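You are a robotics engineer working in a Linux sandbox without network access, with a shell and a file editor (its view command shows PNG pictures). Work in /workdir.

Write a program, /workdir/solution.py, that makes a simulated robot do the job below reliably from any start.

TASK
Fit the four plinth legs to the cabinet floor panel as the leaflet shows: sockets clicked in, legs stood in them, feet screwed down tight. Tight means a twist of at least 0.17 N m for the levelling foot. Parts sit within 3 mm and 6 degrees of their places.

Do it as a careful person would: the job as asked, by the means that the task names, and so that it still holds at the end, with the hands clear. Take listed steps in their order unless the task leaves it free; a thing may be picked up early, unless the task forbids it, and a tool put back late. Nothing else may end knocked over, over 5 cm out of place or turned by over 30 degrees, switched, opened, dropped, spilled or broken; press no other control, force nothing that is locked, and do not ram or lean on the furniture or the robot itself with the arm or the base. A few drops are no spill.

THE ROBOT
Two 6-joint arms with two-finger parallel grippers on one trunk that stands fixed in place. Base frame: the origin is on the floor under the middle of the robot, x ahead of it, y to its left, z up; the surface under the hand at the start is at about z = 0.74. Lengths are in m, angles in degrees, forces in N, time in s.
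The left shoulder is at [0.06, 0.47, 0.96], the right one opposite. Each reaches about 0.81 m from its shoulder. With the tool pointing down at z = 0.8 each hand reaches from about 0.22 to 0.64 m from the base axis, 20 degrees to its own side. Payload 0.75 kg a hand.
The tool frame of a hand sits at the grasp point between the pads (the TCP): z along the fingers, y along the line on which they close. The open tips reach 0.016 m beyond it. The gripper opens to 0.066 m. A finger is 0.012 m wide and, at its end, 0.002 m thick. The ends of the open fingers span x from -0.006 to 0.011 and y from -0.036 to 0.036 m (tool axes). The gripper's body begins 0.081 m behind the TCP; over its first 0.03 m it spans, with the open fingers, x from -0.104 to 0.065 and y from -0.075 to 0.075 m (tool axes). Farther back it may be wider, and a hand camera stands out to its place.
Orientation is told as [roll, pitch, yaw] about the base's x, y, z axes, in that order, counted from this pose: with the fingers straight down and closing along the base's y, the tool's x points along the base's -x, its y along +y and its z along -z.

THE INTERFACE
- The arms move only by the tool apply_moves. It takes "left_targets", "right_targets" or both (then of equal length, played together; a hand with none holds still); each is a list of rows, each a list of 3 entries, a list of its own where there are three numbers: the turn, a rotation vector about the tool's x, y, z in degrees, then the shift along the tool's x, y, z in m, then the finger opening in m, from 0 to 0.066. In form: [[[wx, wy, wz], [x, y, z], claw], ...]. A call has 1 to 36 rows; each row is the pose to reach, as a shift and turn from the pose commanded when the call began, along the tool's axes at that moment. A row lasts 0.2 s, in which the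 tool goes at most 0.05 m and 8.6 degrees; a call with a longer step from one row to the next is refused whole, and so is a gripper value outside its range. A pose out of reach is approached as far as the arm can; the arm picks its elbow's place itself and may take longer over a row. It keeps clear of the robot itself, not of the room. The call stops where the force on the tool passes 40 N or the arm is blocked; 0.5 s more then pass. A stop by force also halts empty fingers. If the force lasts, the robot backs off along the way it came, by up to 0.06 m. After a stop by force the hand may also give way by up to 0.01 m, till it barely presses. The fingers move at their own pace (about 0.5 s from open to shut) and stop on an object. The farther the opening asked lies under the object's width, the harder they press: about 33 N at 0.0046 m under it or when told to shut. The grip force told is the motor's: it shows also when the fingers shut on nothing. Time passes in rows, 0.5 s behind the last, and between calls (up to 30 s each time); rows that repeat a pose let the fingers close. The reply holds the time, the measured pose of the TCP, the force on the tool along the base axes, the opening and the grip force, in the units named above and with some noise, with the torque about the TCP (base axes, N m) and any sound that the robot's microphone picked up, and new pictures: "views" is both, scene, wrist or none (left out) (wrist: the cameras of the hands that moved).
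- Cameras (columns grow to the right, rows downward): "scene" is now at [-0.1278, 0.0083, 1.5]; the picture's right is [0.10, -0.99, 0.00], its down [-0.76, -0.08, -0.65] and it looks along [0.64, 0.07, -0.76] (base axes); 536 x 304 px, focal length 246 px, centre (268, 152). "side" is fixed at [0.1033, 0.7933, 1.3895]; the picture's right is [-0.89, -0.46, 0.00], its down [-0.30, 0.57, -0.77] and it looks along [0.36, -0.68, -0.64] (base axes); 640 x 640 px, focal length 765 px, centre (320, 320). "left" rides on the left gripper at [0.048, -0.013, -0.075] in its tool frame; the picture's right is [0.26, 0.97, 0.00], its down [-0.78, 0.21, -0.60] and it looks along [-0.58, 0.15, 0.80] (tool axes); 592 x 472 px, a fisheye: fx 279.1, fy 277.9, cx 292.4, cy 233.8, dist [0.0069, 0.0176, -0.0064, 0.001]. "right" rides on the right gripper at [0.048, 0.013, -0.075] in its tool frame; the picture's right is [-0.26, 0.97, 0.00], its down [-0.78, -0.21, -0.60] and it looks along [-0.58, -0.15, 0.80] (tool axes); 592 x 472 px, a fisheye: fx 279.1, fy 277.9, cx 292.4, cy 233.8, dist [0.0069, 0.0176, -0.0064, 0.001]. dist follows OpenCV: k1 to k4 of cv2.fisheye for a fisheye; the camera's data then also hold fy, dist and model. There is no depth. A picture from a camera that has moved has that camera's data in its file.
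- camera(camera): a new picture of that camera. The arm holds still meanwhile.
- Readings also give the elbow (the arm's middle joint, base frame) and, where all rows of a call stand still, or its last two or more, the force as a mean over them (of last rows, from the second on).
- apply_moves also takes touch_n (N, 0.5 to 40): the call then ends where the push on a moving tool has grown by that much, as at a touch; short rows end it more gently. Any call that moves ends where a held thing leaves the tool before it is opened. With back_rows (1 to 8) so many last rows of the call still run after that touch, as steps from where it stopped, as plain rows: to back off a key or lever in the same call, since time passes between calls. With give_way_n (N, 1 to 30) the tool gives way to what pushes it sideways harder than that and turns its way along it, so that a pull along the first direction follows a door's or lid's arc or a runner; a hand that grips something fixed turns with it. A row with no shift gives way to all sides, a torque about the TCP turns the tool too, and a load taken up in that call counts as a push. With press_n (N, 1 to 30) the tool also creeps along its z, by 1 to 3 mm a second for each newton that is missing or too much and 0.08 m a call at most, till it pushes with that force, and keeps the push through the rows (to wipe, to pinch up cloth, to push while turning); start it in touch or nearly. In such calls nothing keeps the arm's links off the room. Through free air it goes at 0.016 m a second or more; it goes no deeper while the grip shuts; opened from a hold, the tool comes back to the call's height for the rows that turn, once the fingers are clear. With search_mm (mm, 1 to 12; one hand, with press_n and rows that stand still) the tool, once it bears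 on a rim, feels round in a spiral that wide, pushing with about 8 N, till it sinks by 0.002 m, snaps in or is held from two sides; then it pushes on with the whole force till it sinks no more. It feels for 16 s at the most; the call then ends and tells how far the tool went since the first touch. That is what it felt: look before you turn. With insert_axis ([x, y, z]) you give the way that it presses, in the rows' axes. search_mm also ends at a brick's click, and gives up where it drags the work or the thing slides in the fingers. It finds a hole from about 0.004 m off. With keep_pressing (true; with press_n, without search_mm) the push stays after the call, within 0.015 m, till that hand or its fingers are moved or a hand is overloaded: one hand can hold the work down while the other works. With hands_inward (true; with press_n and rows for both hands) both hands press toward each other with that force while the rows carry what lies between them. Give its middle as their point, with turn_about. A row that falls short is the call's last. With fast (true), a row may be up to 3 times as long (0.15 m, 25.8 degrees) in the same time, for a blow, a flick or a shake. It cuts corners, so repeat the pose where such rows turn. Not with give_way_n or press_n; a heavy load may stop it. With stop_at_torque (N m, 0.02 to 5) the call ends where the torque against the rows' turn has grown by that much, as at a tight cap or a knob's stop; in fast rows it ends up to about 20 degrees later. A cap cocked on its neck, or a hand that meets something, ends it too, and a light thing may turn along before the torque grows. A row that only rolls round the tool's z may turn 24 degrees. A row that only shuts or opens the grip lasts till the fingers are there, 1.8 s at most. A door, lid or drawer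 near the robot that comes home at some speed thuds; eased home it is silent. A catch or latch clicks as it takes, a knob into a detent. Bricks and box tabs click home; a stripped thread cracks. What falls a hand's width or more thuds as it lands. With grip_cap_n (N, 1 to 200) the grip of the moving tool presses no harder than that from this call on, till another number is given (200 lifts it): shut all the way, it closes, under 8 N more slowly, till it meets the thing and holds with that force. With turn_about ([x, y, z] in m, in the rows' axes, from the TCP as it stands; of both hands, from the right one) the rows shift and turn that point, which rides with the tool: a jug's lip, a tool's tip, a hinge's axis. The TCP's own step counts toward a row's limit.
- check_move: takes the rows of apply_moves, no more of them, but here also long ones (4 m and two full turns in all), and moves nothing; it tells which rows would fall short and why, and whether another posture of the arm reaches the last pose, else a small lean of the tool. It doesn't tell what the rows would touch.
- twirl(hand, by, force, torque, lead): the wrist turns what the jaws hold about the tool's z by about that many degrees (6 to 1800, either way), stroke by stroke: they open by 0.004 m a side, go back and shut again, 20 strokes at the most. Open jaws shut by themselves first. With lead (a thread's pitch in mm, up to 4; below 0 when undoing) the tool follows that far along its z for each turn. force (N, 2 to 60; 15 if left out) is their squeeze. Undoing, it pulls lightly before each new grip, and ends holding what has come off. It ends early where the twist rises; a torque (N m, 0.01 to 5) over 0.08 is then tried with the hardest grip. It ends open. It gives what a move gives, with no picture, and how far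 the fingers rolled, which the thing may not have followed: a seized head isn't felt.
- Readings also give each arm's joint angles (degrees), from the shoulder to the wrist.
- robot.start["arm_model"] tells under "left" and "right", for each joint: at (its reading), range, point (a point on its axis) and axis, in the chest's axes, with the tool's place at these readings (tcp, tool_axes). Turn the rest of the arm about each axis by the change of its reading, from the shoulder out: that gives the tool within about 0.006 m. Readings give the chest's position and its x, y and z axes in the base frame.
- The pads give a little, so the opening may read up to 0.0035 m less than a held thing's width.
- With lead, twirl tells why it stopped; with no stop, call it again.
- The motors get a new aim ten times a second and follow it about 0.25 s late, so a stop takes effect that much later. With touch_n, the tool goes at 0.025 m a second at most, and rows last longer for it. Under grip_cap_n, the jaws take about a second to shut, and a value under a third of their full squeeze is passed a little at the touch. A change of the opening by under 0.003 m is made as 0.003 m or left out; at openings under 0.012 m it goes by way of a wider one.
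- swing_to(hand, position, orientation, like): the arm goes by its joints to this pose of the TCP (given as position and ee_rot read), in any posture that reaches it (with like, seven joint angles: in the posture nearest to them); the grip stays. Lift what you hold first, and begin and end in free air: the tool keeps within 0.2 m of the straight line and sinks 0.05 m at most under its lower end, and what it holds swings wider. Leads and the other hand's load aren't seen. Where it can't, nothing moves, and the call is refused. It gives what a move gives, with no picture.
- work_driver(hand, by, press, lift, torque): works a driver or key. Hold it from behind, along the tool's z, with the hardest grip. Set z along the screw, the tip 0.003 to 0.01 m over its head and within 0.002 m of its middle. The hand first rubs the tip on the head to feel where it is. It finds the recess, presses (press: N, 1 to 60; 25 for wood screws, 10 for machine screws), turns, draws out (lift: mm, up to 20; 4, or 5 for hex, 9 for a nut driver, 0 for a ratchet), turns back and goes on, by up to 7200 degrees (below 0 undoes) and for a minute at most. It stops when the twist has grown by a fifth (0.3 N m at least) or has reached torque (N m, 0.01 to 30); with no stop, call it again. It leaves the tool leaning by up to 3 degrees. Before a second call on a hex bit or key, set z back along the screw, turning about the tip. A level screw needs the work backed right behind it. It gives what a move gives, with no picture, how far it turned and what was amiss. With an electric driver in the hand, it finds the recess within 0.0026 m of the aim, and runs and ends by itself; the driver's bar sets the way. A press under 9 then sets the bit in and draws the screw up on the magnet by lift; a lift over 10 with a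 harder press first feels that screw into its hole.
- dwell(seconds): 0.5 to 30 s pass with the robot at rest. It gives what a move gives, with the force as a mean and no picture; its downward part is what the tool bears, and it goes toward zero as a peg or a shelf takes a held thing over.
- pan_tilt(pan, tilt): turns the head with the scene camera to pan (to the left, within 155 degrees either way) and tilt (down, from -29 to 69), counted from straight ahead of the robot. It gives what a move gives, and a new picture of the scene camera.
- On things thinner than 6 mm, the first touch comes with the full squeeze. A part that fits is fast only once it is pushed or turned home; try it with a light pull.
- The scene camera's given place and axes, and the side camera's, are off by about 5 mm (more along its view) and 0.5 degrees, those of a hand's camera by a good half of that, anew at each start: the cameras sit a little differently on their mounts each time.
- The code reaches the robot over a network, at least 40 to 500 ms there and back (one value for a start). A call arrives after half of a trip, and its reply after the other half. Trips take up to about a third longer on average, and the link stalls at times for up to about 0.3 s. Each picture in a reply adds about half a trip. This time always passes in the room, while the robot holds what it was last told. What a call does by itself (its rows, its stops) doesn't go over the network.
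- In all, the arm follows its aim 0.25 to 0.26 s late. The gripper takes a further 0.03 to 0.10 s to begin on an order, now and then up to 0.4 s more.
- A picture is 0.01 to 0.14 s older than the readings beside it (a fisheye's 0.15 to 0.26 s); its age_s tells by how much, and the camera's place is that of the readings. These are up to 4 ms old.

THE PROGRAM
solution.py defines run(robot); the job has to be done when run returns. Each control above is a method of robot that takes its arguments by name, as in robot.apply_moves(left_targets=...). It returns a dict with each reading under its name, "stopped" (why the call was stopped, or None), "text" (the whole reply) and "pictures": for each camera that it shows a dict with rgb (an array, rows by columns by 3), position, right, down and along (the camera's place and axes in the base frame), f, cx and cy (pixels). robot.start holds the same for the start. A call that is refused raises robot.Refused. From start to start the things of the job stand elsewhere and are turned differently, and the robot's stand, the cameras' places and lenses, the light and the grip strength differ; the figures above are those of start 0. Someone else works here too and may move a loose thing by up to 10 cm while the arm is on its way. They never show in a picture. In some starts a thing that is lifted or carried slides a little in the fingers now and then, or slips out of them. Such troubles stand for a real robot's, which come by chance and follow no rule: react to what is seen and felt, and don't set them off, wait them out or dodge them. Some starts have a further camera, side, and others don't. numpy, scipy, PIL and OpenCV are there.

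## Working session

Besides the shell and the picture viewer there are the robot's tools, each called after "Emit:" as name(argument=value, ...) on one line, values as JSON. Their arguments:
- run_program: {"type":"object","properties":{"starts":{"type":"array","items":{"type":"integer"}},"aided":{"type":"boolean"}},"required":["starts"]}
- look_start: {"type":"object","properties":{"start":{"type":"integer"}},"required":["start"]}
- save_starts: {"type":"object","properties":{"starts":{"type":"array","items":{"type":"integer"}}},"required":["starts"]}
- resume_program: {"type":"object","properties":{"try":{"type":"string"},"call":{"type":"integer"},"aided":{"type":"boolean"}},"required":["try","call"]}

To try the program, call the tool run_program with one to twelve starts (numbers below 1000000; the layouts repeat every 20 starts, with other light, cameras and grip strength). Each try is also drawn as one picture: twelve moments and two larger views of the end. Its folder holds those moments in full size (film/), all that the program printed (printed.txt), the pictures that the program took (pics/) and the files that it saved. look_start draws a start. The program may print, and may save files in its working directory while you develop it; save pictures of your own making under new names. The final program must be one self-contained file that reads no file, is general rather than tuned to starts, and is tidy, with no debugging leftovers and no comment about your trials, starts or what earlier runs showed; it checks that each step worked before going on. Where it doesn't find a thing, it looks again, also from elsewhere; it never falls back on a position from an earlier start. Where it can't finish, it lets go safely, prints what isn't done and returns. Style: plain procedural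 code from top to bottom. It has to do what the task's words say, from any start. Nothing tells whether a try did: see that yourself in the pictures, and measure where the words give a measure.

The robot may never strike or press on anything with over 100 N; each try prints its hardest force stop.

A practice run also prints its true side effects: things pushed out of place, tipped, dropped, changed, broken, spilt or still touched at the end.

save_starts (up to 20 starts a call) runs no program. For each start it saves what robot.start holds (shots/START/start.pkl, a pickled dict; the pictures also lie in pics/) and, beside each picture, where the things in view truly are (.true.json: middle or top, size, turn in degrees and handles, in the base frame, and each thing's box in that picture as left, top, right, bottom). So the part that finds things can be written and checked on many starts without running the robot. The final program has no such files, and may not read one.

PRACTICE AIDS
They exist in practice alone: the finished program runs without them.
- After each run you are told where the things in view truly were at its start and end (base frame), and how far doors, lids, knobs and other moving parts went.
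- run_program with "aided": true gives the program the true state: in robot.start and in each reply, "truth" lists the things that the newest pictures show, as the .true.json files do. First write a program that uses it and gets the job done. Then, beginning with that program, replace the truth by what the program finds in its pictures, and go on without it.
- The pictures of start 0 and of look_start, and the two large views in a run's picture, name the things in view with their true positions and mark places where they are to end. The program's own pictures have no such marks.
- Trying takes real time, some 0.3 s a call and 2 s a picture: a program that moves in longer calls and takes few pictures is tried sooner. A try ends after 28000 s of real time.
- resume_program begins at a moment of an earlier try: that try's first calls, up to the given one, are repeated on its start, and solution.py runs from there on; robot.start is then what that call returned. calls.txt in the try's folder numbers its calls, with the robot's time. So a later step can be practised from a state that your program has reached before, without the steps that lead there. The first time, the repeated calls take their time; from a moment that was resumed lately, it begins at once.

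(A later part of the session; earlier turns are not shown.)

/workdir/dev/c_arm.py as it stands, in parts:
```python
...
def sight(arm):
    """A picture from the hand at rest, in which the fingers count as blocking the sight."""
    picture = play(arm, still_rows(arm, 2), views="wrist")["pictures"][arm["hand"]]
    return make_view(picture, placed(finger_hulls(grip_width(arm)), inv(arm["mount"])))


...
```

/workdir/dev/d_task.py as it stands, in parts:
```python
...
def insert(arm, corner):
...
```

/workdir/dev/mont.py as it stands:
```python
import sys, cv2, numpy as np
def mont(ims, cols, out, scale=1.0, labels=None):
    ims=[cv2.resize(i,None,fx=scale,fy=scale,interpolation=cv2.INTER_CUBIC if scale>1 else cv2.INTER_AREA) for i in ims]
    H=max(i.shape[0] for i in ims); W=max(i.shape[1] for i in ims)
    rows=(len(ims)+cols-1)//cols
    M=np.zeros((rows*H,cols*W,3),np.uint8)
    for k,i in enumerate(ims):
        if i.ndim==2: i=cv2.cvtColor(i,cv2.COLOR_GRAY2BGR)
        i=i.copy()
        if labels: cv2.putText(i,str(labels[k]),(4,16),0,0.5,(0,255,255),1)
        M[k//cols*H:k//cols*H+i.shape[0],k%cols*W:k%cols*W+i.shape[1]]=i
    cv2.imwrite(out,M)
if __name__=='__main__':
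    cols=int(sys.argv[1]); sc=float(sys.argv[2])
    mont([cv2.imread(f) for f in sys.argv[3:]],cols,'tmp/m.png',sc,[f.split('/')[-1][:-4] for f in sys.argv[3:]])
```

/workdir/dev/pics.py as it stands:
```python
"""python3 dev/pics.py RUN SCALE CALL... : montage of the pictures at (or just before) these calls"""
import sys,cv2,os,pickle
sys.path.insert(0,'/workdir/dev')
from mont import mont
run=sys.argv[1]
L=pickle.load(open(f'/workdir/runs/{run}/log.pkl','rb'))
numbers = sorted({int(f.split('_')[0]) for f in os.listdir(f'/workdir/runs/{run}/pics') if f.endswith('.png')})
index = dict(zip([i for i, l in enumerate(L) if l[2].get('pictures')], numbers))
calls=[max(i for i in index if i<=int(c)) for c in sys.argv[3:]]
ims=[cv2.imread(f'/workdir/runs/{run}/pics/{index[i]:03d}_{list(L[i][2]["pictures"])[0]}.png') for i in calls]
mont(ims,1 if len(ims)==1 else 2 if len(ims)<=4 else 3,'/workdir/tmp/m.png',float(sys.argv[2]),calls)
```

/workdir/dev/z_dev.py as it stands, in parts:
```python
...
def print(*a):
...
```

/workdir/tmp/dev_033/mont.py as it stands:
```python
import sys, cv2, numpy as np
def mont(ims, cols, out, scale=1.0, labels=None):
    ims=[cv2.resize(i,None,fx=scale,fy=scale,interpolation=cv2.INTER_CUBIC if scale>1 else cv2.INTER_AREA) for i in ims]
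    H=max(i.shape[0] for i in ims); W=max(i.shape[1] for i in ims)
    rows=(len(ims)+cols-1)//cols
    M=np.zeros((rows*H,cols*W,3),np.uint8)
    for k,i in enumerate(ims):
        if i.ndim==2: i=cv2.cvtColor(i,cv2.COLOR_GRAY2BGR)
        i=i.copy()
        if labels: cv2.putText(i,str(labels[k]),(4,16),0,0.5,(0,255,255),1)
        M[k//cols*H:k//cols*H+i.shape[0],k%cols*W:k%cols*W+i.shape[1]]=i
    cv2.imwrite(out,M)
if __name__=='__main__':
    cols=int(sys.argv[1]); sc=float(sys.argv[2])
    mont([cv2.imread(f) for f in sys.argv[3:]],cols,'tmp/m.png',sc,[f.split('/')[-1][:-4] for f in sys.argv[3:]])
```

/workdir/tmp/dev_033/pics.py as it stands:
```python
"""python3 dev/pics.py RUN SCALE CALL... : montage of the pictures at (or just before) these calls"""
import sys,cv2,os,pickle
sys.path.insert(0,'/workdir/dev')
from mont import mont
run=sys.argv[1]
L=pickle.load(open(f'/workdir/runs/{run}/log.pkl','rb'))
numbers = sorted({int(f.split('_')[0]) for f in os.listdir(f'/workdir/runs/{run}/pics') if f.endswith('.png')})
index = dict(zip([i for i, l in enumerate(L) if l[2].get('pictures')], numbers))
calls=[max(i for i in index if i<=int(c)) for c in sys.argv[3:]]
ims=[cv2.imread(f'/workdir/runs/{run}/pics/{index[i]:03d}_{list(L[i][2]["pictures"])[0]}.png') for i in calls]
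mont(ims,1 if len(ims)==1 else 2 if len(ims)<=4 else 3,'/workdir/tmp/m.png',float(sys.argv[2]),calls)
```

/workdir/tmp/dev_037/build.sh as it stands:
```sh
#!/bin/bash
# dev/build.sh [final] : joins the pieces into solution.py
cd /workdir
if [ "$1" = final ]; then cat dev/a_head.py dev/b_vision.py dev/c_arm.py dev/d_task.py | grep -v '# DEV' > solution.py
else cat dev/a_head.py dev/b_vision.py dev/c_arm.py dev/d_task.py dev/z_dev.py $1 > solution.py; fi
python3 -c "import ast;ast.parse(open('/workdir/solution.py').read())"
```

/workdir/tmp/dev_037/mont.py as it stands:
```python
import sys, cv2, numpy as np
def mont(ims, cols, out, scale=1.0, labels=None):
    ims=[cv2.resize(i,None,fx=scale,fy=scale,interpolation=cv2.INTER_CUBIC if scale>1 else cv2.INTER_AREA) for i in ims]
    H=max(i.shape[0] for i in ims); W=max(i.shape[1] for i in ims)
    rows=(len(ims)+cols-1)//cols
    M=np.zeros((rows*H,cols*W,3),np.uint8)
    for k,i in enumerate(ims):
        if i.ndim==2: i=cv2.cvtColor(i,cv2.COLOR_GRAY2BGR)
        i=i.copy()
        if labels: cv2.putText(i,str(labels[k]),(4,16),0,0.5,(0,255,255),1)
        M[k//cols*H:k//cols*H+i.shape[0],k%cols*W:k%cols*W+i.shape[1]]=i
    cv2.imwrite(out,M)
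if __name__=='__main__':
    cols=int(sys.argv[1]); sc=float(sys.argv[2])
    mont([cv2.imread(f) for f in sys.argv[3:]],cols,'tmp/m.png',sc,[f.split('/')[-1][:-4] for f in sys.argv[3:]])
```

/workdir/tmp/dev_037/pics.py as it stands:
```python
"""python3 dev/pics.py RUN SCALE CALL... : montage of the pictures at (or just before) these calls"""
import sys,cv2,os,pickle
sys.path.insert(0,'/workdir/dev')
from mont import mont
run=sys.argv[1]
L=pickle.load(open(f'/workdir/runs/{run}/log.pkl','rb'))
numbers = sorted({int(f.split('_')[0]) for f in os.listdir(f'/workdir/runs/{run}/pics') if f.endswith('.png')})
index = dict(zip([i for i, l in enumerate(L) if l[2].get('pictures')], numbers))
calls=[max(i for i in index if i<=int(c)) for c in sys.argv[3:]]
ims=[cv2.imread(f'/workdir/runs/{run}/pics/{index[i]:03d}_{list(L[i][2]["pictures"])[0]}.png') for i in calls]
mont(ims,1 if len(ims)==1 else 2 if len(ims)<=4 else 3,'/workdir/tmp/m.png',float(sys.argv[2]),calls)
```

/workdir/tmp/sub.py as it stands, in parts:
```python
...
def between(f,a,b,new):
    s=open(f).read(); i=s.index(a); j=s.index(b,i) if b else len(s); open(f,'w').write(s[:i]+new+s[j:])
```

```bash
cd /workdir && python3 dev/pics.py 038_start63 1.0 89 219 305 311 && grep " R " runs/038_start63/trace.txt | grep "rack" | head -20 | cut -c1-160
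```

```text
  24 R survey rack <516.0 -328.0 yaw 7.5> 0.63
  89 R  search rack <645.0 -253.0 yaw 13.1> 0.11 0.64
  89 R  find rack <643.5 -249.9 yaw 12.3> 27 0.10 2 trim [-0.1 -0.1 0.4] FAILED
  91 R  search rack <486.0 -211.0 yaw 26.9> 0.08 0.33
  91 R  find rack <487.6 -210.4 yaw 26.2> 13 0.08 2 trim [-0.1 0.0 -0.4] FAILED
  93 R  search rack <516.0 -337.0 yaw 7.5> 0.11 1.00
  93 R  find rack <516.1 -340.5 yaw 6.1> 441 0.90 2 trim [-0.0 0.1 1.5] 
  96 R  find rack <516.3 -341.0 yaw 6.0> 409 0.91 1 trim [0.0 0.0 0.3] 
 219 R  search rack <522.3 -215.0 yaw 31.0> 0.06 0.45
 219 R  find rack <537.2 -218.3 yaw 35.4> 16 0.10 2 trim [0.2 0.8 -1.5] FAILED
 221 R  search rack <510.3 -212.0 yaw 28.3> 0.10 0.20
 221 R  find rack <502.7 -224.0 yaw 26.5> 16 0.11 2 trim [1.0 -0.9 1.7] FAILED
 223 R  search rack <513.3 -338.0 yaw 8.8> 0.10 1.00
 223 R  find rack <517.3 -341.5 yaw 6.2> 404 0.90 2 trim [-0.1 -0.1 0.7] 
 226 R  find rack <516.1 -341.6 yaw 6.2> 308 0.87 2 trim [-0.1 0.1 0.3] 
 305 R  search rack <582.1 -224.6 yaw 15.5> 0.07 0.53
 305 R  find rack <582.5 -226.7 yaw 15.5> 8 0.03 2 trim [0.5 -0.1 0.9] FAILED
 308 R  search rack <567.1 -218.6 yaw 31.2> 0.08 0.20
 308 R  find rack <567.5 -227.9 yaw 29.5> 13 0.10 2 trim [0.8 -0.0 1.3] FAILED
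 311 R  search rack <558.1 -302.6 yaw 31.2> 0.08 0.82
```

View /workdir/tmp/m.png

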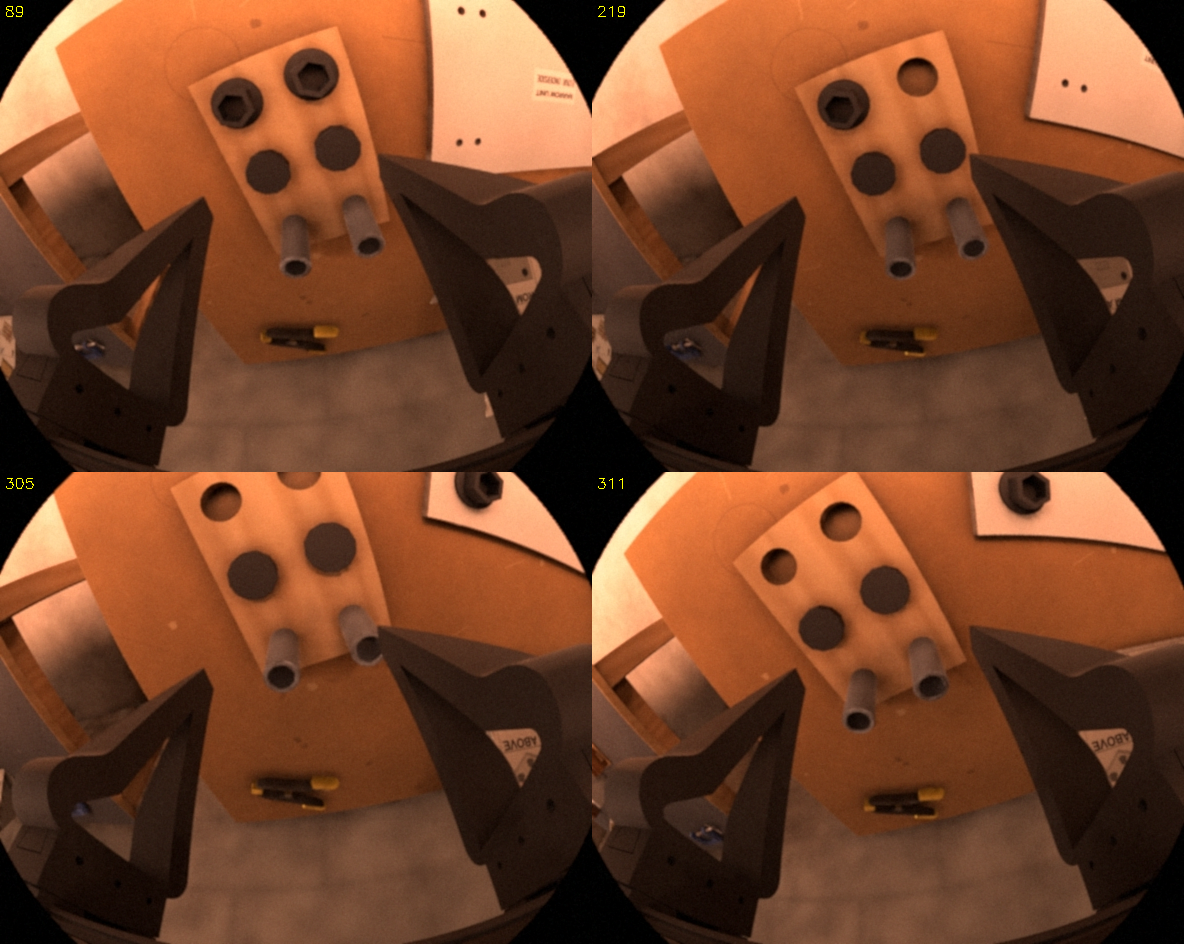

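```bash
cd /workdir && ls runs/038_start66/film | head -20; python3 -c "
import cv2
im=cv2.imread('runs/038_start66/film.png'); print(im.shape)
h=im.shape[0]; cv2.imwrite('tmp/m.png', im[int(h*0.5):])"
```

```text
00_0s.png
01_25s.png
02_52s.png
03_85s.png
04_123s.png
05_173s.png
06_245s.png
07_340s.png
08_468s.png
09_548s.png
10_642s.png
11_730s.png
(1000, 1280, 3)
```

View /workdir/runs/038_start66/film.png

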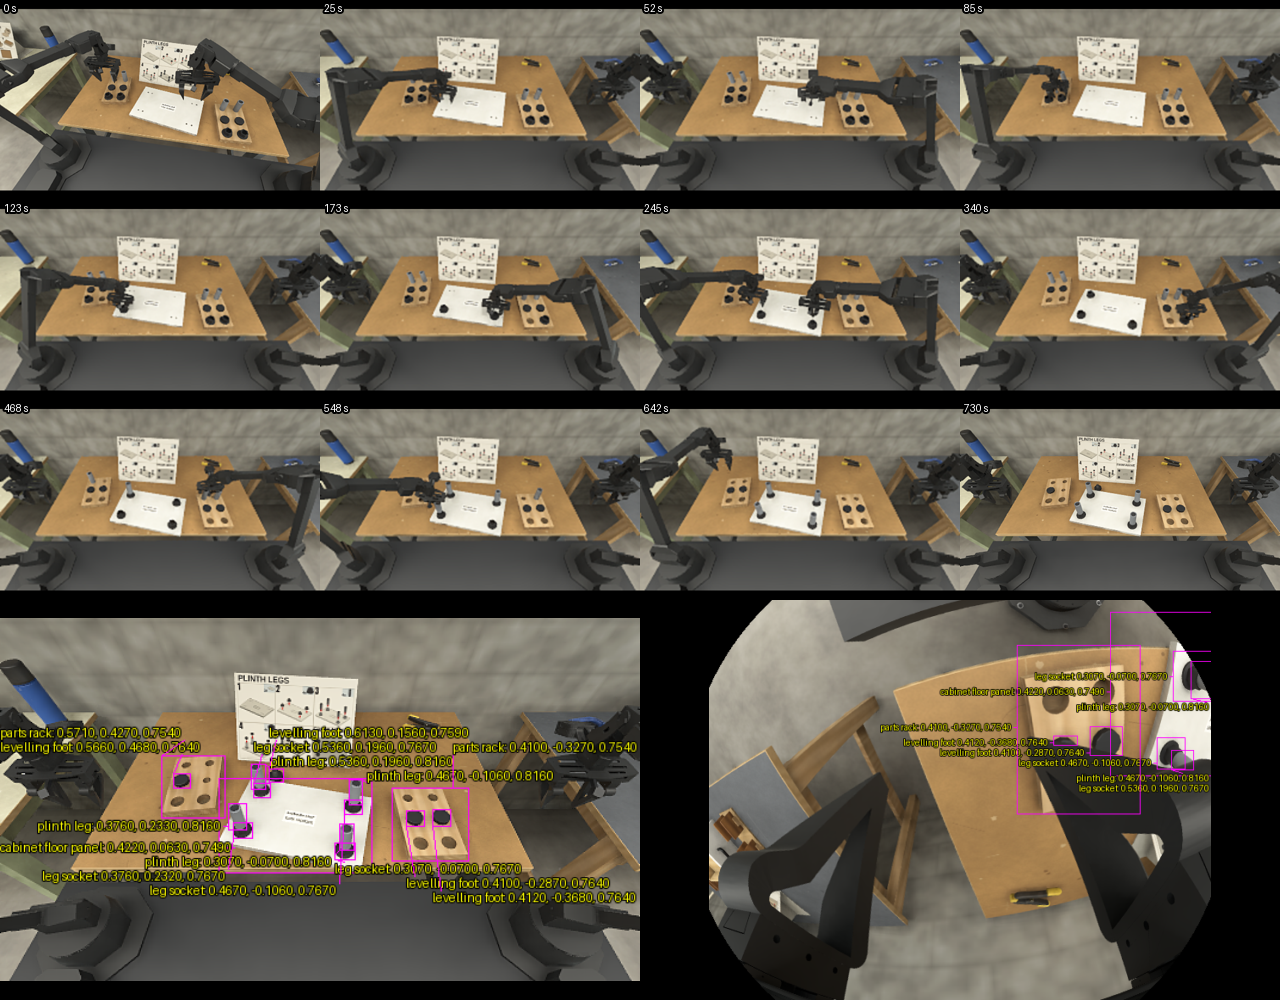

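```bash
cd /workdir && cat > tmp/t_cast.py <<'EOF'
import glob, cv2, numpy as np, os, random
random.seed(0)
def old(rgb):
    red, green, blue = np.moveaxis(rgb, -1, 0)
    wooden = (red > 60) & (blue < 0.64 * red) & (green > 0.55 * red) & (green < 0.9 * red)
    return np.median(rgb[wooden], 0), wooden.mean()
def new(rgb):
    small = cv2.blur(rgb, (5, 5))[::4, ::4].reshape(-1, 3)
    small = small[small.min(1) > 12]
    warmth = np.log(small[:, 0] / small[:, 2])
    neutral = np.percentile(warmth, 20)
    wooden = (warmth > neutral + 0.42) & (small[:, 0] > 60)
    return np.median(small[wooden], 0), wooden.mean(), neutral, np.percentile(warmth, [5, 20, 35, 50, 80, 90, 97])
for d in sorted(glob.glob('runs/03[378]_start*')):
    for cam in ('left', 'right', 'scene'):
        F = sorted(glob.glob(f'{d}/pics/*_{cam}.png')); F = F[::max(1, len(F) // 12)]
        O, N, S, C, P = [], [], [], [], []
        for f in F:
            rgb = cv2.imread(f)[..., ::-1].astype(np.float32)
            o, _ = old(rgb); n, s, c, p = new(rgb)
            O.append(o); N.append(n); S.append(s); C.append(c); P.append(p)
        O, N = np.array(O), np.array(N)
        lo, ln = np.log(O[:, 0] / O[:, 2]), np.log(N[:, 0] / N[:, 2])
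        odd = np.abs(lo - ln).max() > 0.06 or ln.std() > 0.04
        if odd or random.random() < 0.08: print(d[5:], cam, 'old %.2f±%.2f new %.2f±%.2f neutral %.2f±%.2f share %.2f' % (lo.mean(), lo.std(), ln.mean(), ln.std(), np.mean(C), np.std(C), min(S)), 'R %.0f/%.0f' % (O[:,0].mean(), N[:,0].mean()), np.mean(P, 0).round(2), '*' * int(odd))
EOF
python3 tmp/t_cast.py
```

```text
033_start21 left old 0.81±0.05 new 0.82±0.04 neutral 0.21±0.06 share 0.14 R 166/163 [0.15 0.21 0.28 0.34 0.71 0.83 0.88] *
033_start21 right old 0.77±0.03 new 0.79±0.03 neutral 0.17±0.03 share 0.22 R 181/178 [0.1  0.17 0.23 0.29 0.7  0.8  0.84] *
033_start22 left old 0.66±0.04 new 0.67±0.05 neutral 0.07±0.03 share 0.22 R 166/164 [0.02 0.07 0.1  0.16 0.6  0.68 0.73] *
033_start22 right old 0.68±0.06 new 0.68±0.06 neutral 0.07±0.02 share 0.21 R 157/155 [0.02 0.07 0.11 0.17 0.6  0.7  0.75] *
033_start24 left old 0.67±0.03 new 0.68±0.03 neutral 0.08±0.04 share 0.18 R 145/143 [0.02 0.08 0.13 0.21 0.61 0.71 0.75] *
033_start24 right old 0.74±0.05 new 0.75±0.05 neutral 0.14±0.03 share 0.18 R 153/151 [0.09 0.14 0.2  0.28 0.67 0.78 0.82] *
033_start26 right old 0.70±0.03 new 0.71±0.03 neutral 0.07±0.03 share 0.16 R 144/142 [0.01 0.07 0.11 0.17 0.58 0.71 0.75] *
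033_start28 left old 0.65±0.04 new 0.66±0.04 neutral 0.06±0.03 share 0.21 R 158/157 [-0.    0.06  0.1   0.16  0.58  0.67  0.73] *
033_start28 right old 0.68±0.03 new 0.69±0.03 neutral 0.06±0.03 share 0.18 R 154/151 [-0.    0.06  0.1   0.17  0.59  0.7   0.74] *
033_start29 left old 0.64±0.05 new 0.64±0.04 neutral 0.05±0.03 share 0.21 R 156/155 [-0.01  0.05  0.09  0.17  0.58  0.66  0.7 ] *
033_start29 right old 0.62±0.04 new 0.63±0.04 neutral 0.03±0.02 share 0.19 R 143/143 [-0.03  0.03  0.06  0.11  0.52  0.64  0.69] *
033_start34 left old 0.72±0.06 new 0.74±0.06 neutral 0.15±0.04 share 0.19 R 152/148 [0.1  0.15 0.2  0.27 0.67 0.76 0.82] *
033_start34 right old 0.76±0.04 new 0.78±0.04 neutral 0.18±0.04 share 0.18 R 162/157 [0.1  0.18 0.24 0.3  0.68 0.8  0.84] *
037_start40 left old 0.67±0.05 new 0.68±0.04 neutral 0.08±0.03 share 0.23 R 144/142 [0.02 0.08 0.12 0.19 0.63 0.69 0.75] *
037_start40 right old 0.74±0.04 new 0.75±0.03 neutral 0.12±0.04 share 0.20 R 138/136 [0.06 0.12 0.17 0.23 0.66 0.77 0.81] *
037_start42 left old 0.68±0.05 new 0.68±0.04 neutral 0.09±0.04 share 0.20 R 170/167 [0.04 0.09 0.14 0.21 0.61 0.71 0.76] *
037_start42 right old 0.77±0.04 new 0.79±0.04 neutral 0.16±0.04 share 0.20 R 172/169 [0.1  0.16 0.22 0.28 0.7  0.81 0.85] *
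037_start44 left old 0.81±0.04 new 0.82±0.04 neutral 0.22±0.04 share 0.22 R 166/164 [0.16 0.22 0.28 0.35 0.76 0.84 0.88] *
037_start44 right old 0.81±0.04 new 0.83±0.03 neutral 0.21±0.04 share 0.16 R 179/177 [0.11 0.21 0.27 0.34 0.73 0.84 0.88] *
037_start47 left old 0.67±0.04 new 0.69±0.04 neutral 0.09±0.04 share 0.23 R 170/168 [0.03 0.09 0.14 0.21 0.64 0.7  0.75] *
037_start49 left old 0.62±0.05 new 0.62±0.05 neutral 0.04±0.03 share 0.21 R 160/158 [-0.02  0.04  0.08  0.15  0.56  0.65  0.71] *
037_start50 left old 0.64±0.05 new 0.65±0.04 neutral 0.07±0.04 share 0.21 R 151/148 [0.02 0.07 0.12 0.18 0.59 0.68 0.73] *
037_start50 right old 0.71±0.05 new 0.73±0.04 neutral 0.12±0.05 share 0.13 R 178/174 [0.04 0.12 0.17 0.22 0.59 0.73 0.77] *
037_start52 right old 0.62±0.02 new 0.62±0.02 neutral 0.03±0.01 share 0.15 R 114/114 [-0.05  0.03  0.06  0.14  0.58  0.67  0.71] 
037_start53 left old 0.68±0.05 new 0.68±0.05 neutral 0.08±0.03 share 0.21 R 126/125 [0.03 0.08 0.11 0.17 0.64 0.73 0.8 ] *
037_start55 left old 0.78±0.05 new 0.79±0.05 neutral 0.20±0.03 share 0.22 R 141/138 [0.15 0.2  0.27 0.32 0.75 0.83 0.88] *
037_start55 right old 0.78±0.03 new 0.80±0.03 neutral 0.18±0.03 share 0.20 R 161/159 [0.12 0.18 0.23 0.29 0.72 0.81 0.85] *
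037_start57 left old 0.75±0.05 new 0.76±0.04 neutral 0.17±0.03 share 0.21 R 136/134 [0.11 0.17 0.21 0.27 0.69 0.78 0.84] *
037_start57 right old 0.70±0.03 new 0.71±0.03 neutral 0.10±0.03 share 0.16 R 140/137 [0.03 0.1  0.14 0.21 0.61 0.73 0.77] *
037_start57 scene old 0.75±0.00 new 0.73±0.00 neutral 0.08±0.00 share 0.18 R 147/145 [0.04 0.08 0.13 0.16 0.52 0.76 0.79] 
037_start59 left old 0.76±0.05 new 0.79±0.04 neutral 0.17±0.05 share 0.23 R 145/141 [0.11 0.17 0.23 0.3  0.71 0.82 0.85] *
038_start60 left old 0.56±0.01 new 0.49±0.05 neutral -0.09±0.03 share 0.22 R 147/158 [-0.17 -0.09 -0.04  0.01  0.44  0.51  0.57] *
038_start60 right old 0.58±0.02 new 0.56±0.04 neutral -0.06±0.03 share 0.21 R 138/142 [-0.13 -0.06 -0.02  0.04  0.46  0.57  0.62] *
038_start61 right old 0.86±0.02 new 0.87±0.03 neutral 0.26±0.05 share 0.13 R 179/178 [0.2  0.26 0.32 0.39 0.79 0.89 0.94] *
038_start62 left old 0.57±0.04 new 0.56±0.05 neutral -0.02±0.03 share 0.21 R 150/151 [-0.1  -0.02  0.01  0.08  0.5   0.59  0.64] *
038_start62 right old 0.63±0.04 new 0.63±0.04 neutral 0.02±0.04 share 0.18 R 154/154 [-0.05  0.02  0.05  0.11  0.53  0.65  0.68] *
038_start63 right old 0.83±0.08 new 1.43±0.03 neutral 0.73±0.10 share 0.23 R 169/181 [0.56 0.73 0.86 1.   1.39 1.47 1.54] *
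038_start65 left old 0.70±0.04 new 0.72±0.04 neutral 0.14±0.04 share 0.21 R 160/156 [0.08 0.14 0.19 0.25 0.66 0.74 0.79] *
038_start65 right old 0.71±0.05 new 0.72±0.04 neutral 0.12±0.03 share 0.15 R 147/143 [0.06 0.12 0.17 0.23 0.63 0.75 0.79] *
038_start68 left old 0.60±0.04 new 0.59±0.05 neutral -0.01±0.01 share 0.20 R 135/135 [-0.07 -0.01  0.02  0.07  0.5   0.61  0.67] *
038_start69 left old 0.74±0.04 new 0.75±0.04 neutral 0.13±0.03 share 0.21 R 156/157 [0.05 0.13 0.18 0.25 0.69 0.77 0.82] *
038_start69 right old 0.83±0.03 new 0.85±0.03 neutral 0.19±0.03 share 0.19 R 147/144 [0.12 0.19 0.25 0.31 0.72 0.85 0.91] *
038_start70 left old 0.69±0.04 new 0.70±0.04 neutral 0.11±0.04 share 0.22 R 164/161 [0.06 0.11 0.17 0.23 0.64 0.73 0.78] *
038_start70 right old 0.75±0.04 new 0.77±0.03 neutral 0.14±0.04 share 0.12 R 169/165 [0.08 0.14 0.2  0.25 0.63 0.77 0.82] *
038_start71 left old 0.60±0.05 new 0.59±0.05 neutral 0.01±0.02 share 0.20 R 148/147 [-0.05  0.01  0.05  0.11  0.54  0.62  0.67] *
038_start71 right old 0.71±0.04 new 0.72±0.04 neutral 0.11±0.04 share 0.19 R 187/184 [0.05 0.11 0.17 0.23 0.61 0.74 0.78] *
```

```bash
cd /workdir && cat > tmp/edit4.py <<'EOF'
import sys; sys.path.insert(0,'/workdir/tmp')
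from sub import *
C,D,A,B='/workdir/dev/c_arm.py','/workdir/dev/d_task.py','/workdir/dev/a_head.py','/workdir/dev/b_vision.py'
between(B,'def make_view(','    red, _, blue = np.moveaxis(cv2.Gauss','''def table_colour(rgb):
    """The colour of the wood, which is much warmer than the greys and whites of a picture whatever its cast."""
    colours = cv2.blur(rgb, (5, 5))[::4, ::4].reshape(-1, 3) + 1
    colours = colours[colours.sum(1) > 0.1 * np.percentile(colours.sum(1), 95)]
    warmth, light = np.log(colours[:, 0] / colours[:, 2]), colours.sum(1)
    bound = min(np.percentile(warmth, 20) + 0.42, np.percentile(warmth, 95))
    return np.median(colours[(warmth >= bound) & (light > np.percentile(light, 30))], 0)


def make_view(picture, blockers=()):
    """A picture with its colours scaled by the table's, and with what is known to block the sight."""
    rgb = picture["rgb"].astype(np.float32)
    image = (rgb / table_colour(rgb) * (1.0, 0.77, 0.5)).astype(np.float32)
''')
EOF
python3 tmp/edit4.py && dev/build.sh && df -h /workdir | tail -1; du -sh runs shots
```

```text
/dev/vda        252G  4.9G   77G   6% /
3.0G	runs
97M	shots
```

Emit:
save_starts(starts=[1000,1001,1002,1003,1004,1005,1006,1007,1008,1009,1010,1011,1012,1013,1014,1015,1016,1017,1018,1019])

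```text
shots/1000: start.pkl, pics/000_scene.true.json, pics/000_right.true.json, pics/000_left.true.json, pics/000_side.true.json
shots/1001: start.pkl, pics/000_scene.true.json, pics/000_right.true.json, pics/000_left.true.json, pics/000_side.true.json
shots/1002: start.pkl, pics/000_scene.true.json, pics/000_right.true.json, pics/000_left.true.json, pics/000_side.true.json
shots/1003: start.pkl, pics/000_scene.true.json, pics/000_right.true.json, pics/000_left.true.json, pics/000_side.true.json
shots/1004: start.pkl, pics/000_scene.true.json, pics/000_right.true.json, pics/000_left.true.json, pics/000_side.true.json
shots/1005: start.pkl, pics/000_scene.true.json, pics/000_right.true.json, pics/000_left.true.json, pics/000_side.true.json
shots/1006: start.pkl, pics/000_scene.true.json, pics/000_right.true.json, pics/000_left.true.json, pics/000_side.true.json
shots/1007: start.pkl, pics/000_scene.true.json, pics/000_right.true.json, pics/000_left.true.json, pics/000_side.true.json
shots/1008: start.pkl, pics/000_scene.true.json, pics/000_right.true.json, pics/000_left.true.json, pics/000_side.true.json
shots/1009: start.pkl, pics/000_scene.true.json, pics/000_right.true.json, pics/000_left.true.json, pics/000_side.true.json
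shots/1010: start.pkl, pics/000_scene.true.json, pics/000_right.true.json, pics/000_left.true.json, pics/000_side.true.json
shots/1011: start.pkl, pics/000_scene.true.json, pics/000_right.true.json, pics/000_left.true.json, pics/000_side.true.json
shots/1012: start.pkl, pics/000_scene.true.json, pics/000_right.true.json, pics/000_left.true.json, pics/000_side.true.json
shots/1013: start.pkl, pics/000_scene.true.json, pics/000_right.true.json, pics/000_left.true.json, pics/000_side.true.json
shots/1014: start.pkl, pics/000_scene.true.json, pics/000_right.true.json, pics/000_left.true.json, pics/000_side.true.json
shots/1015: start.pkl, pics/000_scene.true.json, pics/000_right.true.json, pics/000_left.true.json, pics/000_side.true.json
shots/1016: start.pkl, pics/000_scene.true.json, pics/000_right.true.json, pics/000_left.true.json, pics/000_side.true.json
shots/1017: start.pkl, pics/000_scene.true.json, pics/000_right.true.json, pics/000_left.true.json, pics/000_side.true.json
shots/1018: start.pkl, pics/000_scene.true.json, pics/000_right.true.json, pics/000_left.true.json, pics/000_side.true.json
shots/1019: start.pkl, pics/000_scene.true.json, pics/000_right.true.json, pics/000_left.true.json, pics/000_side.true.json
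```

Emit:
save_starts(starts=[1020,1021,1022,1023,1024,1025,1026,1027,1028,1029,1030,1031,1032,1033,1034,1035,1036,1037,1038,1039])

```text
shots/1020: start.pkl, pics/000_scene.true.json, pics/000_right.true.json, pics/000_left.true.json, pics/000_side.true.json
shots/1021: start.pkl, pics/000_scene.true.json, pics/000_right.true.json, pics/000_left.true.json, pics/000_side.true.json
shots/1022: start.pkl, pics/000_scene.true.json, pics/000_right.true.json, pics/000_left.true.json, pics/000_side.true.json
shots/1023: start.pkl, pics/000_scene.true.json, pics/000_right.true.json, pics/000_left.true.json, pics/000_side.true.json
shots/1024: start.pkl, pics/000_scene.true.json, pics/000_right.true.json, pics/000_left.true.json, pics/000_side.true.json
shots/1025: start.pkl, pics/000_scene.true.json, pics/000_right.true.json, pics/000_left.true.json, pics/000_side.true.json
shots/1026: start.pkl, pics/000_scene.true.json, pics/000_right.true.json, pics/000_left.true.json, pics/000_side.true.json
shots/1027: start.pkl, pics/000_scene.true.json, pics/000_right.true.json, pics/000_left.true.json, pics/000_side.true.json
shots/1028: start.pkl, pics/000_scene.true.json, pics/000_right.true.json, pics/000_left.true.json, pics/000_side.true.json
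shots/1029: start.pkl, pics/000_scene.true.json, pics/000_right.true.json, pics/000_left.true.json, pics/000_side.true.json
shots/1030: start.pkl, pics/000_scene.true.json, pics/000_right.true.json, pics/000_left.true.json, pics/000_side.true.json
shots/1031: start.pkl, pics/000_scene.true.json, pics/000_right.true.json, pics/000_left.true.json, pics/000_side.true.json
shots/1032: start.pkl, pics/000_scene.true.json, pics/000_right.true.json, pics/000_left.true.json, pics/000_side.true.json
shots/1033: start.pkl, pics/000_scene.true.json, pics/000_right.true.json, pics/000_left.true.json, pics/000_side.true.json
shots/1034: start.pkl, pics/000_scene.true.json, pics/000_right.true.json, pics/000_left.true.json, pics/000_side.true.json
shots/1035: start.pkl, pics/000_scene.true.json, pics/000_right.true.json, pics/000_left.true.json, pics/000_side.true.json
shots/1036: start.pkl, pics/000_scene.true.json, pics/000_right.true.json, pics/000_left.true.json, pics/000_side.true.json
shots/1037: start.pkl, pics/000_scene.true.json, pics/000_right.true.json, pics/000_left.true.json, pics/000_side.true.json
shots/1038: start.pkl, pics/000_scene.true.json, pics/000_right.true.json, pics/000_left.true.json, pics/000_side.true.json
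shots/1039: start.pkl, pics/000_scene.true.json, pics/000_right.true.json, pics/000_left.true.json, pics/000_side.true.json
```

Emit:
save_starts(starts=[1040,1041,1042,1043,1044,1045,1046,1047,1048,1049,1050,1051,1052,1053,1054,1055,1056,1057,1058,1059])

```text
shots/1040: start.pkl, pics/000_scene.true.json, pics/000_right.true.json, pics/000_left.true.json, pics/000_side.true.json
shots/1041: start.pkl, pics/000_scene.true.json, pics/000_right.true.json, pics/000_left.true.json, pics/000_side.true.json
shots/1042: start.pkl, pics/000_scene.true.json, pics/000_right.true.json, pics/000_left.true.json, pics/000_side.true.json
shots/1043: start.pkl, pics/000_scene.true.json, pics/000_right.true.json, pics/000_left.true.json, pics/000_side.true.json
shots/1044: start.pkl, pics/000_scene.true.json, pics/000_right.true.json, pics/000_left.true.json, pics/000_side.true.json
shots/1045: start.pkl, pics/000_scene.true.json, pics/000_right.true.json, pics/000_left.true.json, pics/000_side.true.json
shots/1046: start.pkl, pics/000_scene.true.json, pics/000_right.true.json, pics/000_left.true.json, pics/000_side.true.json
shots/1047: start.pkl, pics/000_scene.true.json, pics/000_right.true.json, pics/000_left.true.json, pics/000_side.true.json
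shots/1048: start.pkl, pics/000_scene.true.json, pics/000_right.true.json, pics/000_left.true.json, pics/000_side.true.json
shots/1049: start.pkl, pics/000_scene.true.json, pics/000_right.true.json, pics/000_left.true.json, pics/000_side.true.json
shots/1050: start.pkl, pics/000_scene.true.json, pics/000_right.true.json, pics/000_left.true.json, pics/000_side.true.json
shots/1051: start.pkl, pics/000_scene.true.json, pics/000_right.true.json, pics/000_left.true.json, pics/000_side.true.json
shots/1052: start.pkl, pics/000_scene.true.json, pics/000_right.true.json, pics/000_left.true.json, pics/000_side.true.json
shots/1053: start.pkl, pics/000_scene.true.json, pics/000_right.true.json, pics/000_left.true.json, pics/000_side.true.json
shots/1054: start.pkl, pics/000_scene.true.json, pics/000_right.true.json, pics/000_left.true.json, pics/000_side.true.json
shots/1055: start.pkl, pics/000_scene.true.json, pics/000_right.true.json, pics/000_left.true.json, pics/000_side.true.json
shots/1056: start.pkl, pics/000_scene.true.json, pics/000_right.true.json, pics/000_left.true.json, pics/000_side.true.json
shots/1057: start.pkl, pics/000_scene.true.json, pics/000_right.true.json, pics/000_left.true.json, pics/000_side.true.json
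shots/1058: start.pkl, pics/000_scene.true.json, pics/000_right.true.json, pics/000_left.true.json, pics/000_side.true.json
shots/1059: start.pkl, pics/000_scene.true.json, pics/000_right.true.json, pics/000_left.true.json, pics/000_side.true.json
```

Emit:
save_starts(starts=[1060,1061,1062,1063,1064,1065,1066,1067,1068,1069,1070,1071,1072,1073,1074,1075,1076,1077,1078,1079])

```text
shots/1060: start.pkl, pics/000_scene.true.json, pics/000_right.true.json, pics/000_left.true.json, pics/000_side.true.json
shots/1061: start.pkl, pics/000_scene.true.json, pics/000_right.true.json, pics/000_left.true.json, pics/000_side.true.json
shots/1062: start.pkl, pics/000_scene.true.json, pics/000_right.true.json, pics/000_left.true.json, pics/000_side.true.json
shots/1063: start.pkl, pics/000_scene.true.json, pics/000_right.true.json, pics/000_left.true.json, pics/000_side.true.json
shots/1064: start.pkl, pics/000_scene.true.json, pics/000_right.true.json, pics/000_left.true.json, pics/000_side.true.json
shots/1065: start.pkl, pics/000_scene.true.json, pics/000_right.true.json, pics/000_left.true.json, pics/000_side.true.json
shots/1066: start.pkl, pics/000_scene.true.json, pics/000_right.true.json, pics/000_left.true.json, pics/000_side.true.json
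shots/1067: start.pkl, pics/000_scene.true.json, pics/000_right.true.json, pics/000_left.true.json, pics/000_side.true.json
shots/1068: start.pkl, pics/000_scene.true.json, pics/000_right.true.json, pics/000_left.true.json, pics/000_side.true.json
shots/1069: start.pkl, pics/000_scene.true.json, pics/000_right.true.json, pics/000_left.true.json, pics/000_side.true.json
shots/1070: start.pkl, pics/000_scene.true.json, pics/000_right.true.json, pics/000_left.true.json, pics/000_side.true.json
shots/1071: start.pkl, pics/000_scene.true.json, pics/000_right.true.json, pics/000_left.true.json, pics/000_side.true.json
shots/1072: start.pkl, pics/000_scene.true.json, pics/000_right.true.json, pics/000_left.true.json, pics/000_side.true.json
shots/1073: start.pkl, pics/000_scene.true.json, pics/000_right.true.json, pics/000_left.true.json, pics/000_side.true.json
shots/1074: start.pkl, pics/000_scene.true.json, pics/000_right.true.json, pics/000_left.true.json, pics/000_side.true.json
shots/1075: start.pkl, pics/000_scene.true.json, pics/000_right.true.json, pics/000_left.true.json, pics/000_side.true.json
shots/1076: start.pkl, pics/000_scene.true.json, pics/000_right.true.json, pics/000_left.true.json, pics/000_side.true.json
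shots/1077: start.pkl, pics/000_scene.true.json, pics/000_right.true.json, pics/000_left.true.json, pics/000_side.true.json
shots/1078: start.pkl, pics/000_scene.true.json, pics/000_right.true.json, pics/000_left.true.json, pics/000_side.true.json
shots/1079: start.pkl, pics/000_scene.true.json, pics/000_right.true.json, pics/000_left.true.json, pics/000_side.true.json
```

Emit:
save_starts(starts=[1080,1081,1082,1083,1084,1085,1086,1087,1088,1089,1090,1091,1092,1093,1094,1095,1096,1097,1098,1099])

```text
shots/1080: start.pkl, pics/000_scene.true.json, pics/000_right.true.json, pics/000_left.true.json, pics/000_side.true.json
shots/1081: start.pkl, pics/000_scene.true.json, pics/000_right.true.json, pics/000_left.true.json, pics/000_side.true.json
shots/1082: start.pkl, pics/000_scene.true.json, pics/000_right.true.json, pics/000_left.true.json, pics/000_side.true.json
shots/1083: start.pkl, pics/000_scene.true.json, pics/000_right.true.json, pics/000_left.true.json, pics/000_side.true.json
shots/1084: start.pkl, pics/000_scene.true.json, pics/000_right.true.json, pics/000_left.true.json, pics/000_side.true.json
shots/1085: start.pkl, pics/000_scene.true.json, pics/000_right.true.json, pics/000_left.true.json, pics/000_side.true.json
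shots/1086: start.pkl, pics/000_scene.true.json, pics/000_right.true.json, pics/000_left.true.json, pics/000_side.true.json
shots/1087: start.pkl, pics/000_scene.true.json, pics/000_right.true.json, pics/000_left.true.json, pics/000_side.true.json
shots/1088: start.pkl, pics/000_scene.true.json, pics/000_right.true.json, pics/000_left.true.json, pics/000_side.true.json
shots/1089: start.pkl, pics/000_scene.true.json, pics/000_right.true.json, pics/000_left.true.json, pics/000_side.true.json
shots/1090: start.pkl, pics/000_scene.true.json, pics/000_right.true.json, pics/000_left.true.json, pics/000_side.true.json
shots/1091: start.pkl, pics/000_scene.true.json, pics/000_right.true.json, pics/000_left.true.json, pics/000_side.true.json
shots/1092: start.pkl, pics/000_scene.true.json, pics/000_right.true.json, pics/000_left.true.json, pics/000_side.true.json
shots/1093: start.pkl, pics/000_scene.true.json, pics/000_right.true.json, pics/000_left.true.json, pics/000_side.true.json
shots/1094: start.pkl, pics/000_scene.true.json, pics/000_right.true.json, pics/000_left.true.json, pics/000_side.true.json
shots/1095: start.pkl, pics/000_scene.true.json, pics/000_right.true.json, pics/000_left.true.json, pics/000_side.true.json
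shots/1096: start.pkl, pics/000_scene.true.json, pics/000_right.true.json, pics/000_left.true.json, pics/000_side.true.json
shots/1097: start.pkl, pics/000_scene.true.json, pics/000_right.true.json, pics/000_left.true.json, pics/000_side.true.json
shots/1098: start.pkl, pics/000_scene.true.json, pics/000_right.true.json, pics/000_left.true.json, pics/000_side.true.json
shots/1099: start.pkl, pics/000_scene.true.json, pics/000_right.true.json, pics/000_left.true.json, pics/000_side.true.json
```

```bash
cd /workdir && cat > tmp/t_cams.py <<'EOF'
import glob, cv2, numpy as np, sys
sys.path.insert(0,'/workdir')
from solution import table_colour
R=[]
for f in sorted(glob.glob('shots/*/pics/000_*.png'))+sorted(glob.glob('runs/03[378]*/pics/000_*.png')):
    cam=f.split('_')[-1][:-4]
    if cam=='side': continue
    rgb=cv2.imread(f)[...,::-1].astype(np.float32); t=table_colour(rgb); g=rgb.mean(2)
    lap=np.abs(g-cv2.medianBlur(g.astype(np.uint8),3))[100:-100,100:-100]
    gr=np.hypot(cv2.Sobel(g,-1,1,0),cv2.Sobel(g,-1,0,1))
    g2=cv2.GaussianBlur(g,(0,0),2); gr2=np.hypot(cv2.Sobel(g2,-1,1,0),cv2.Sobel(g2,-1,0,1))
    R.append((f.split('/')[1],cam,t[0],np.log(t[0]/t[2]),np.log(t[1]/np.sqrt(t[0]*t[2])),lap.mean(),np.percentile(gr,99.5)/np.percentile(gr2,99.5),(rgb.max(2)>=254).mean()))
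for cams in (('left','right'),('scene',)):
    S=[r for r in R if r[1] in cams]; print(cams,len(S))
    for k,n in enumerate(('bright','warm','green','noise','sharp','clip'),2):
        S.sort(key=lambda r:r[k]); print(' ',n,'med %.2f'%S[len(S)//2][k],'low',[f'{r[0]}{r[1][0]}:{r[k]:.2f}' for r in S[:3]],'high',[f'{r[0]}{r[1][0]}:{r[k]:.2f}' for r in S[-4:]])
EOF
python3 tmp/t_cams.py; rm -f trace.txt
```

```text
('left', 'right') 312
  bright med 172.80 low ['037_start53r:112.26', '1090l:113.80', '1057l:115.56'] high ['1071l:233.48', '1007l:235.42', '038_start71r:242.56', '1067r:255.48']
  warm med 0.68 low ['038_start60l:0.46', '1039r:0.50', '1084l:0.52'] high ['1052r:0.85', '038_start61r:0.85', '1027r:0.87', '038_start63r:1.41']
  green med 0.08 low ['038_start63r:0.02', '1090r:0.03', '037_start49l:0.04'] high ['1010r:0.12', '1029r:0.13', '1066r:0.14', '1067r:0.15']
  noise med 1.00 low ['1018l:0.51', '1038l:0.56', '1030l:0.58'] high ['1001r:1.75', '1091r:1.75', '033_start21r:1.76', '1062r:1.82']
  sharp med 2.10 low ['1004r:1.66', '038_start63r:1.69', '1081l:1.71'] high ['038_start66l:2.66', '037_start40r:2.68', '10r:2.72', '1063l:2.73']
  clip med 0.00 low ['1016r:0.00', '5l:0.00', '1033l:0.00'] high ['1069r:0.21', '038_start71r:0.21', '1071l:0.25', '1067r:0.47']
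('scene',) 156
  bright med 164.34 low ['038_start62s:123.36', '037_start52s:126.52', '1048s:131.50'] high ['037_start49s:210.44', '1060s:212.28', '1067s:217.84', '038_start71s:219.16']
  warm med 0.69 low ['1092s:0.50', '1057s:0.53', '1030s:0.53'] high ['1027s:0.86', '038_start63s:0.88', '038_start66s:0.89', '037_start44s:0.94']
  green med 0.09 low ['1090s:0.04', '17s:0.05', '1000s:0.05'] high ['1092s:0.12', '1086s:0.13', '1069s:0.13', '037_start47s:0.13']
  noise med 2.88 low ['1032s:1.21', '1021s:1.33', '037_start57s:1.37'] high ['1089s:5.36', '1049s:5.68', '1046s:5.72', '1067s:5.92']
  sharp med 2.88 low ['1075s:2.33', '1001s:2.40', '1085s:2.41'] high ['9s:3.52', '1006s:3.55', '1072s:3.55', '4s:3.92']
  clip med 0.00 low ['1075s:0.00', '037_start57s:0.00', '1044s:0.00'] high ['1078s:0.05', '1086s:0.05', '1014s:0.06', '033_start34s:0.06']
```

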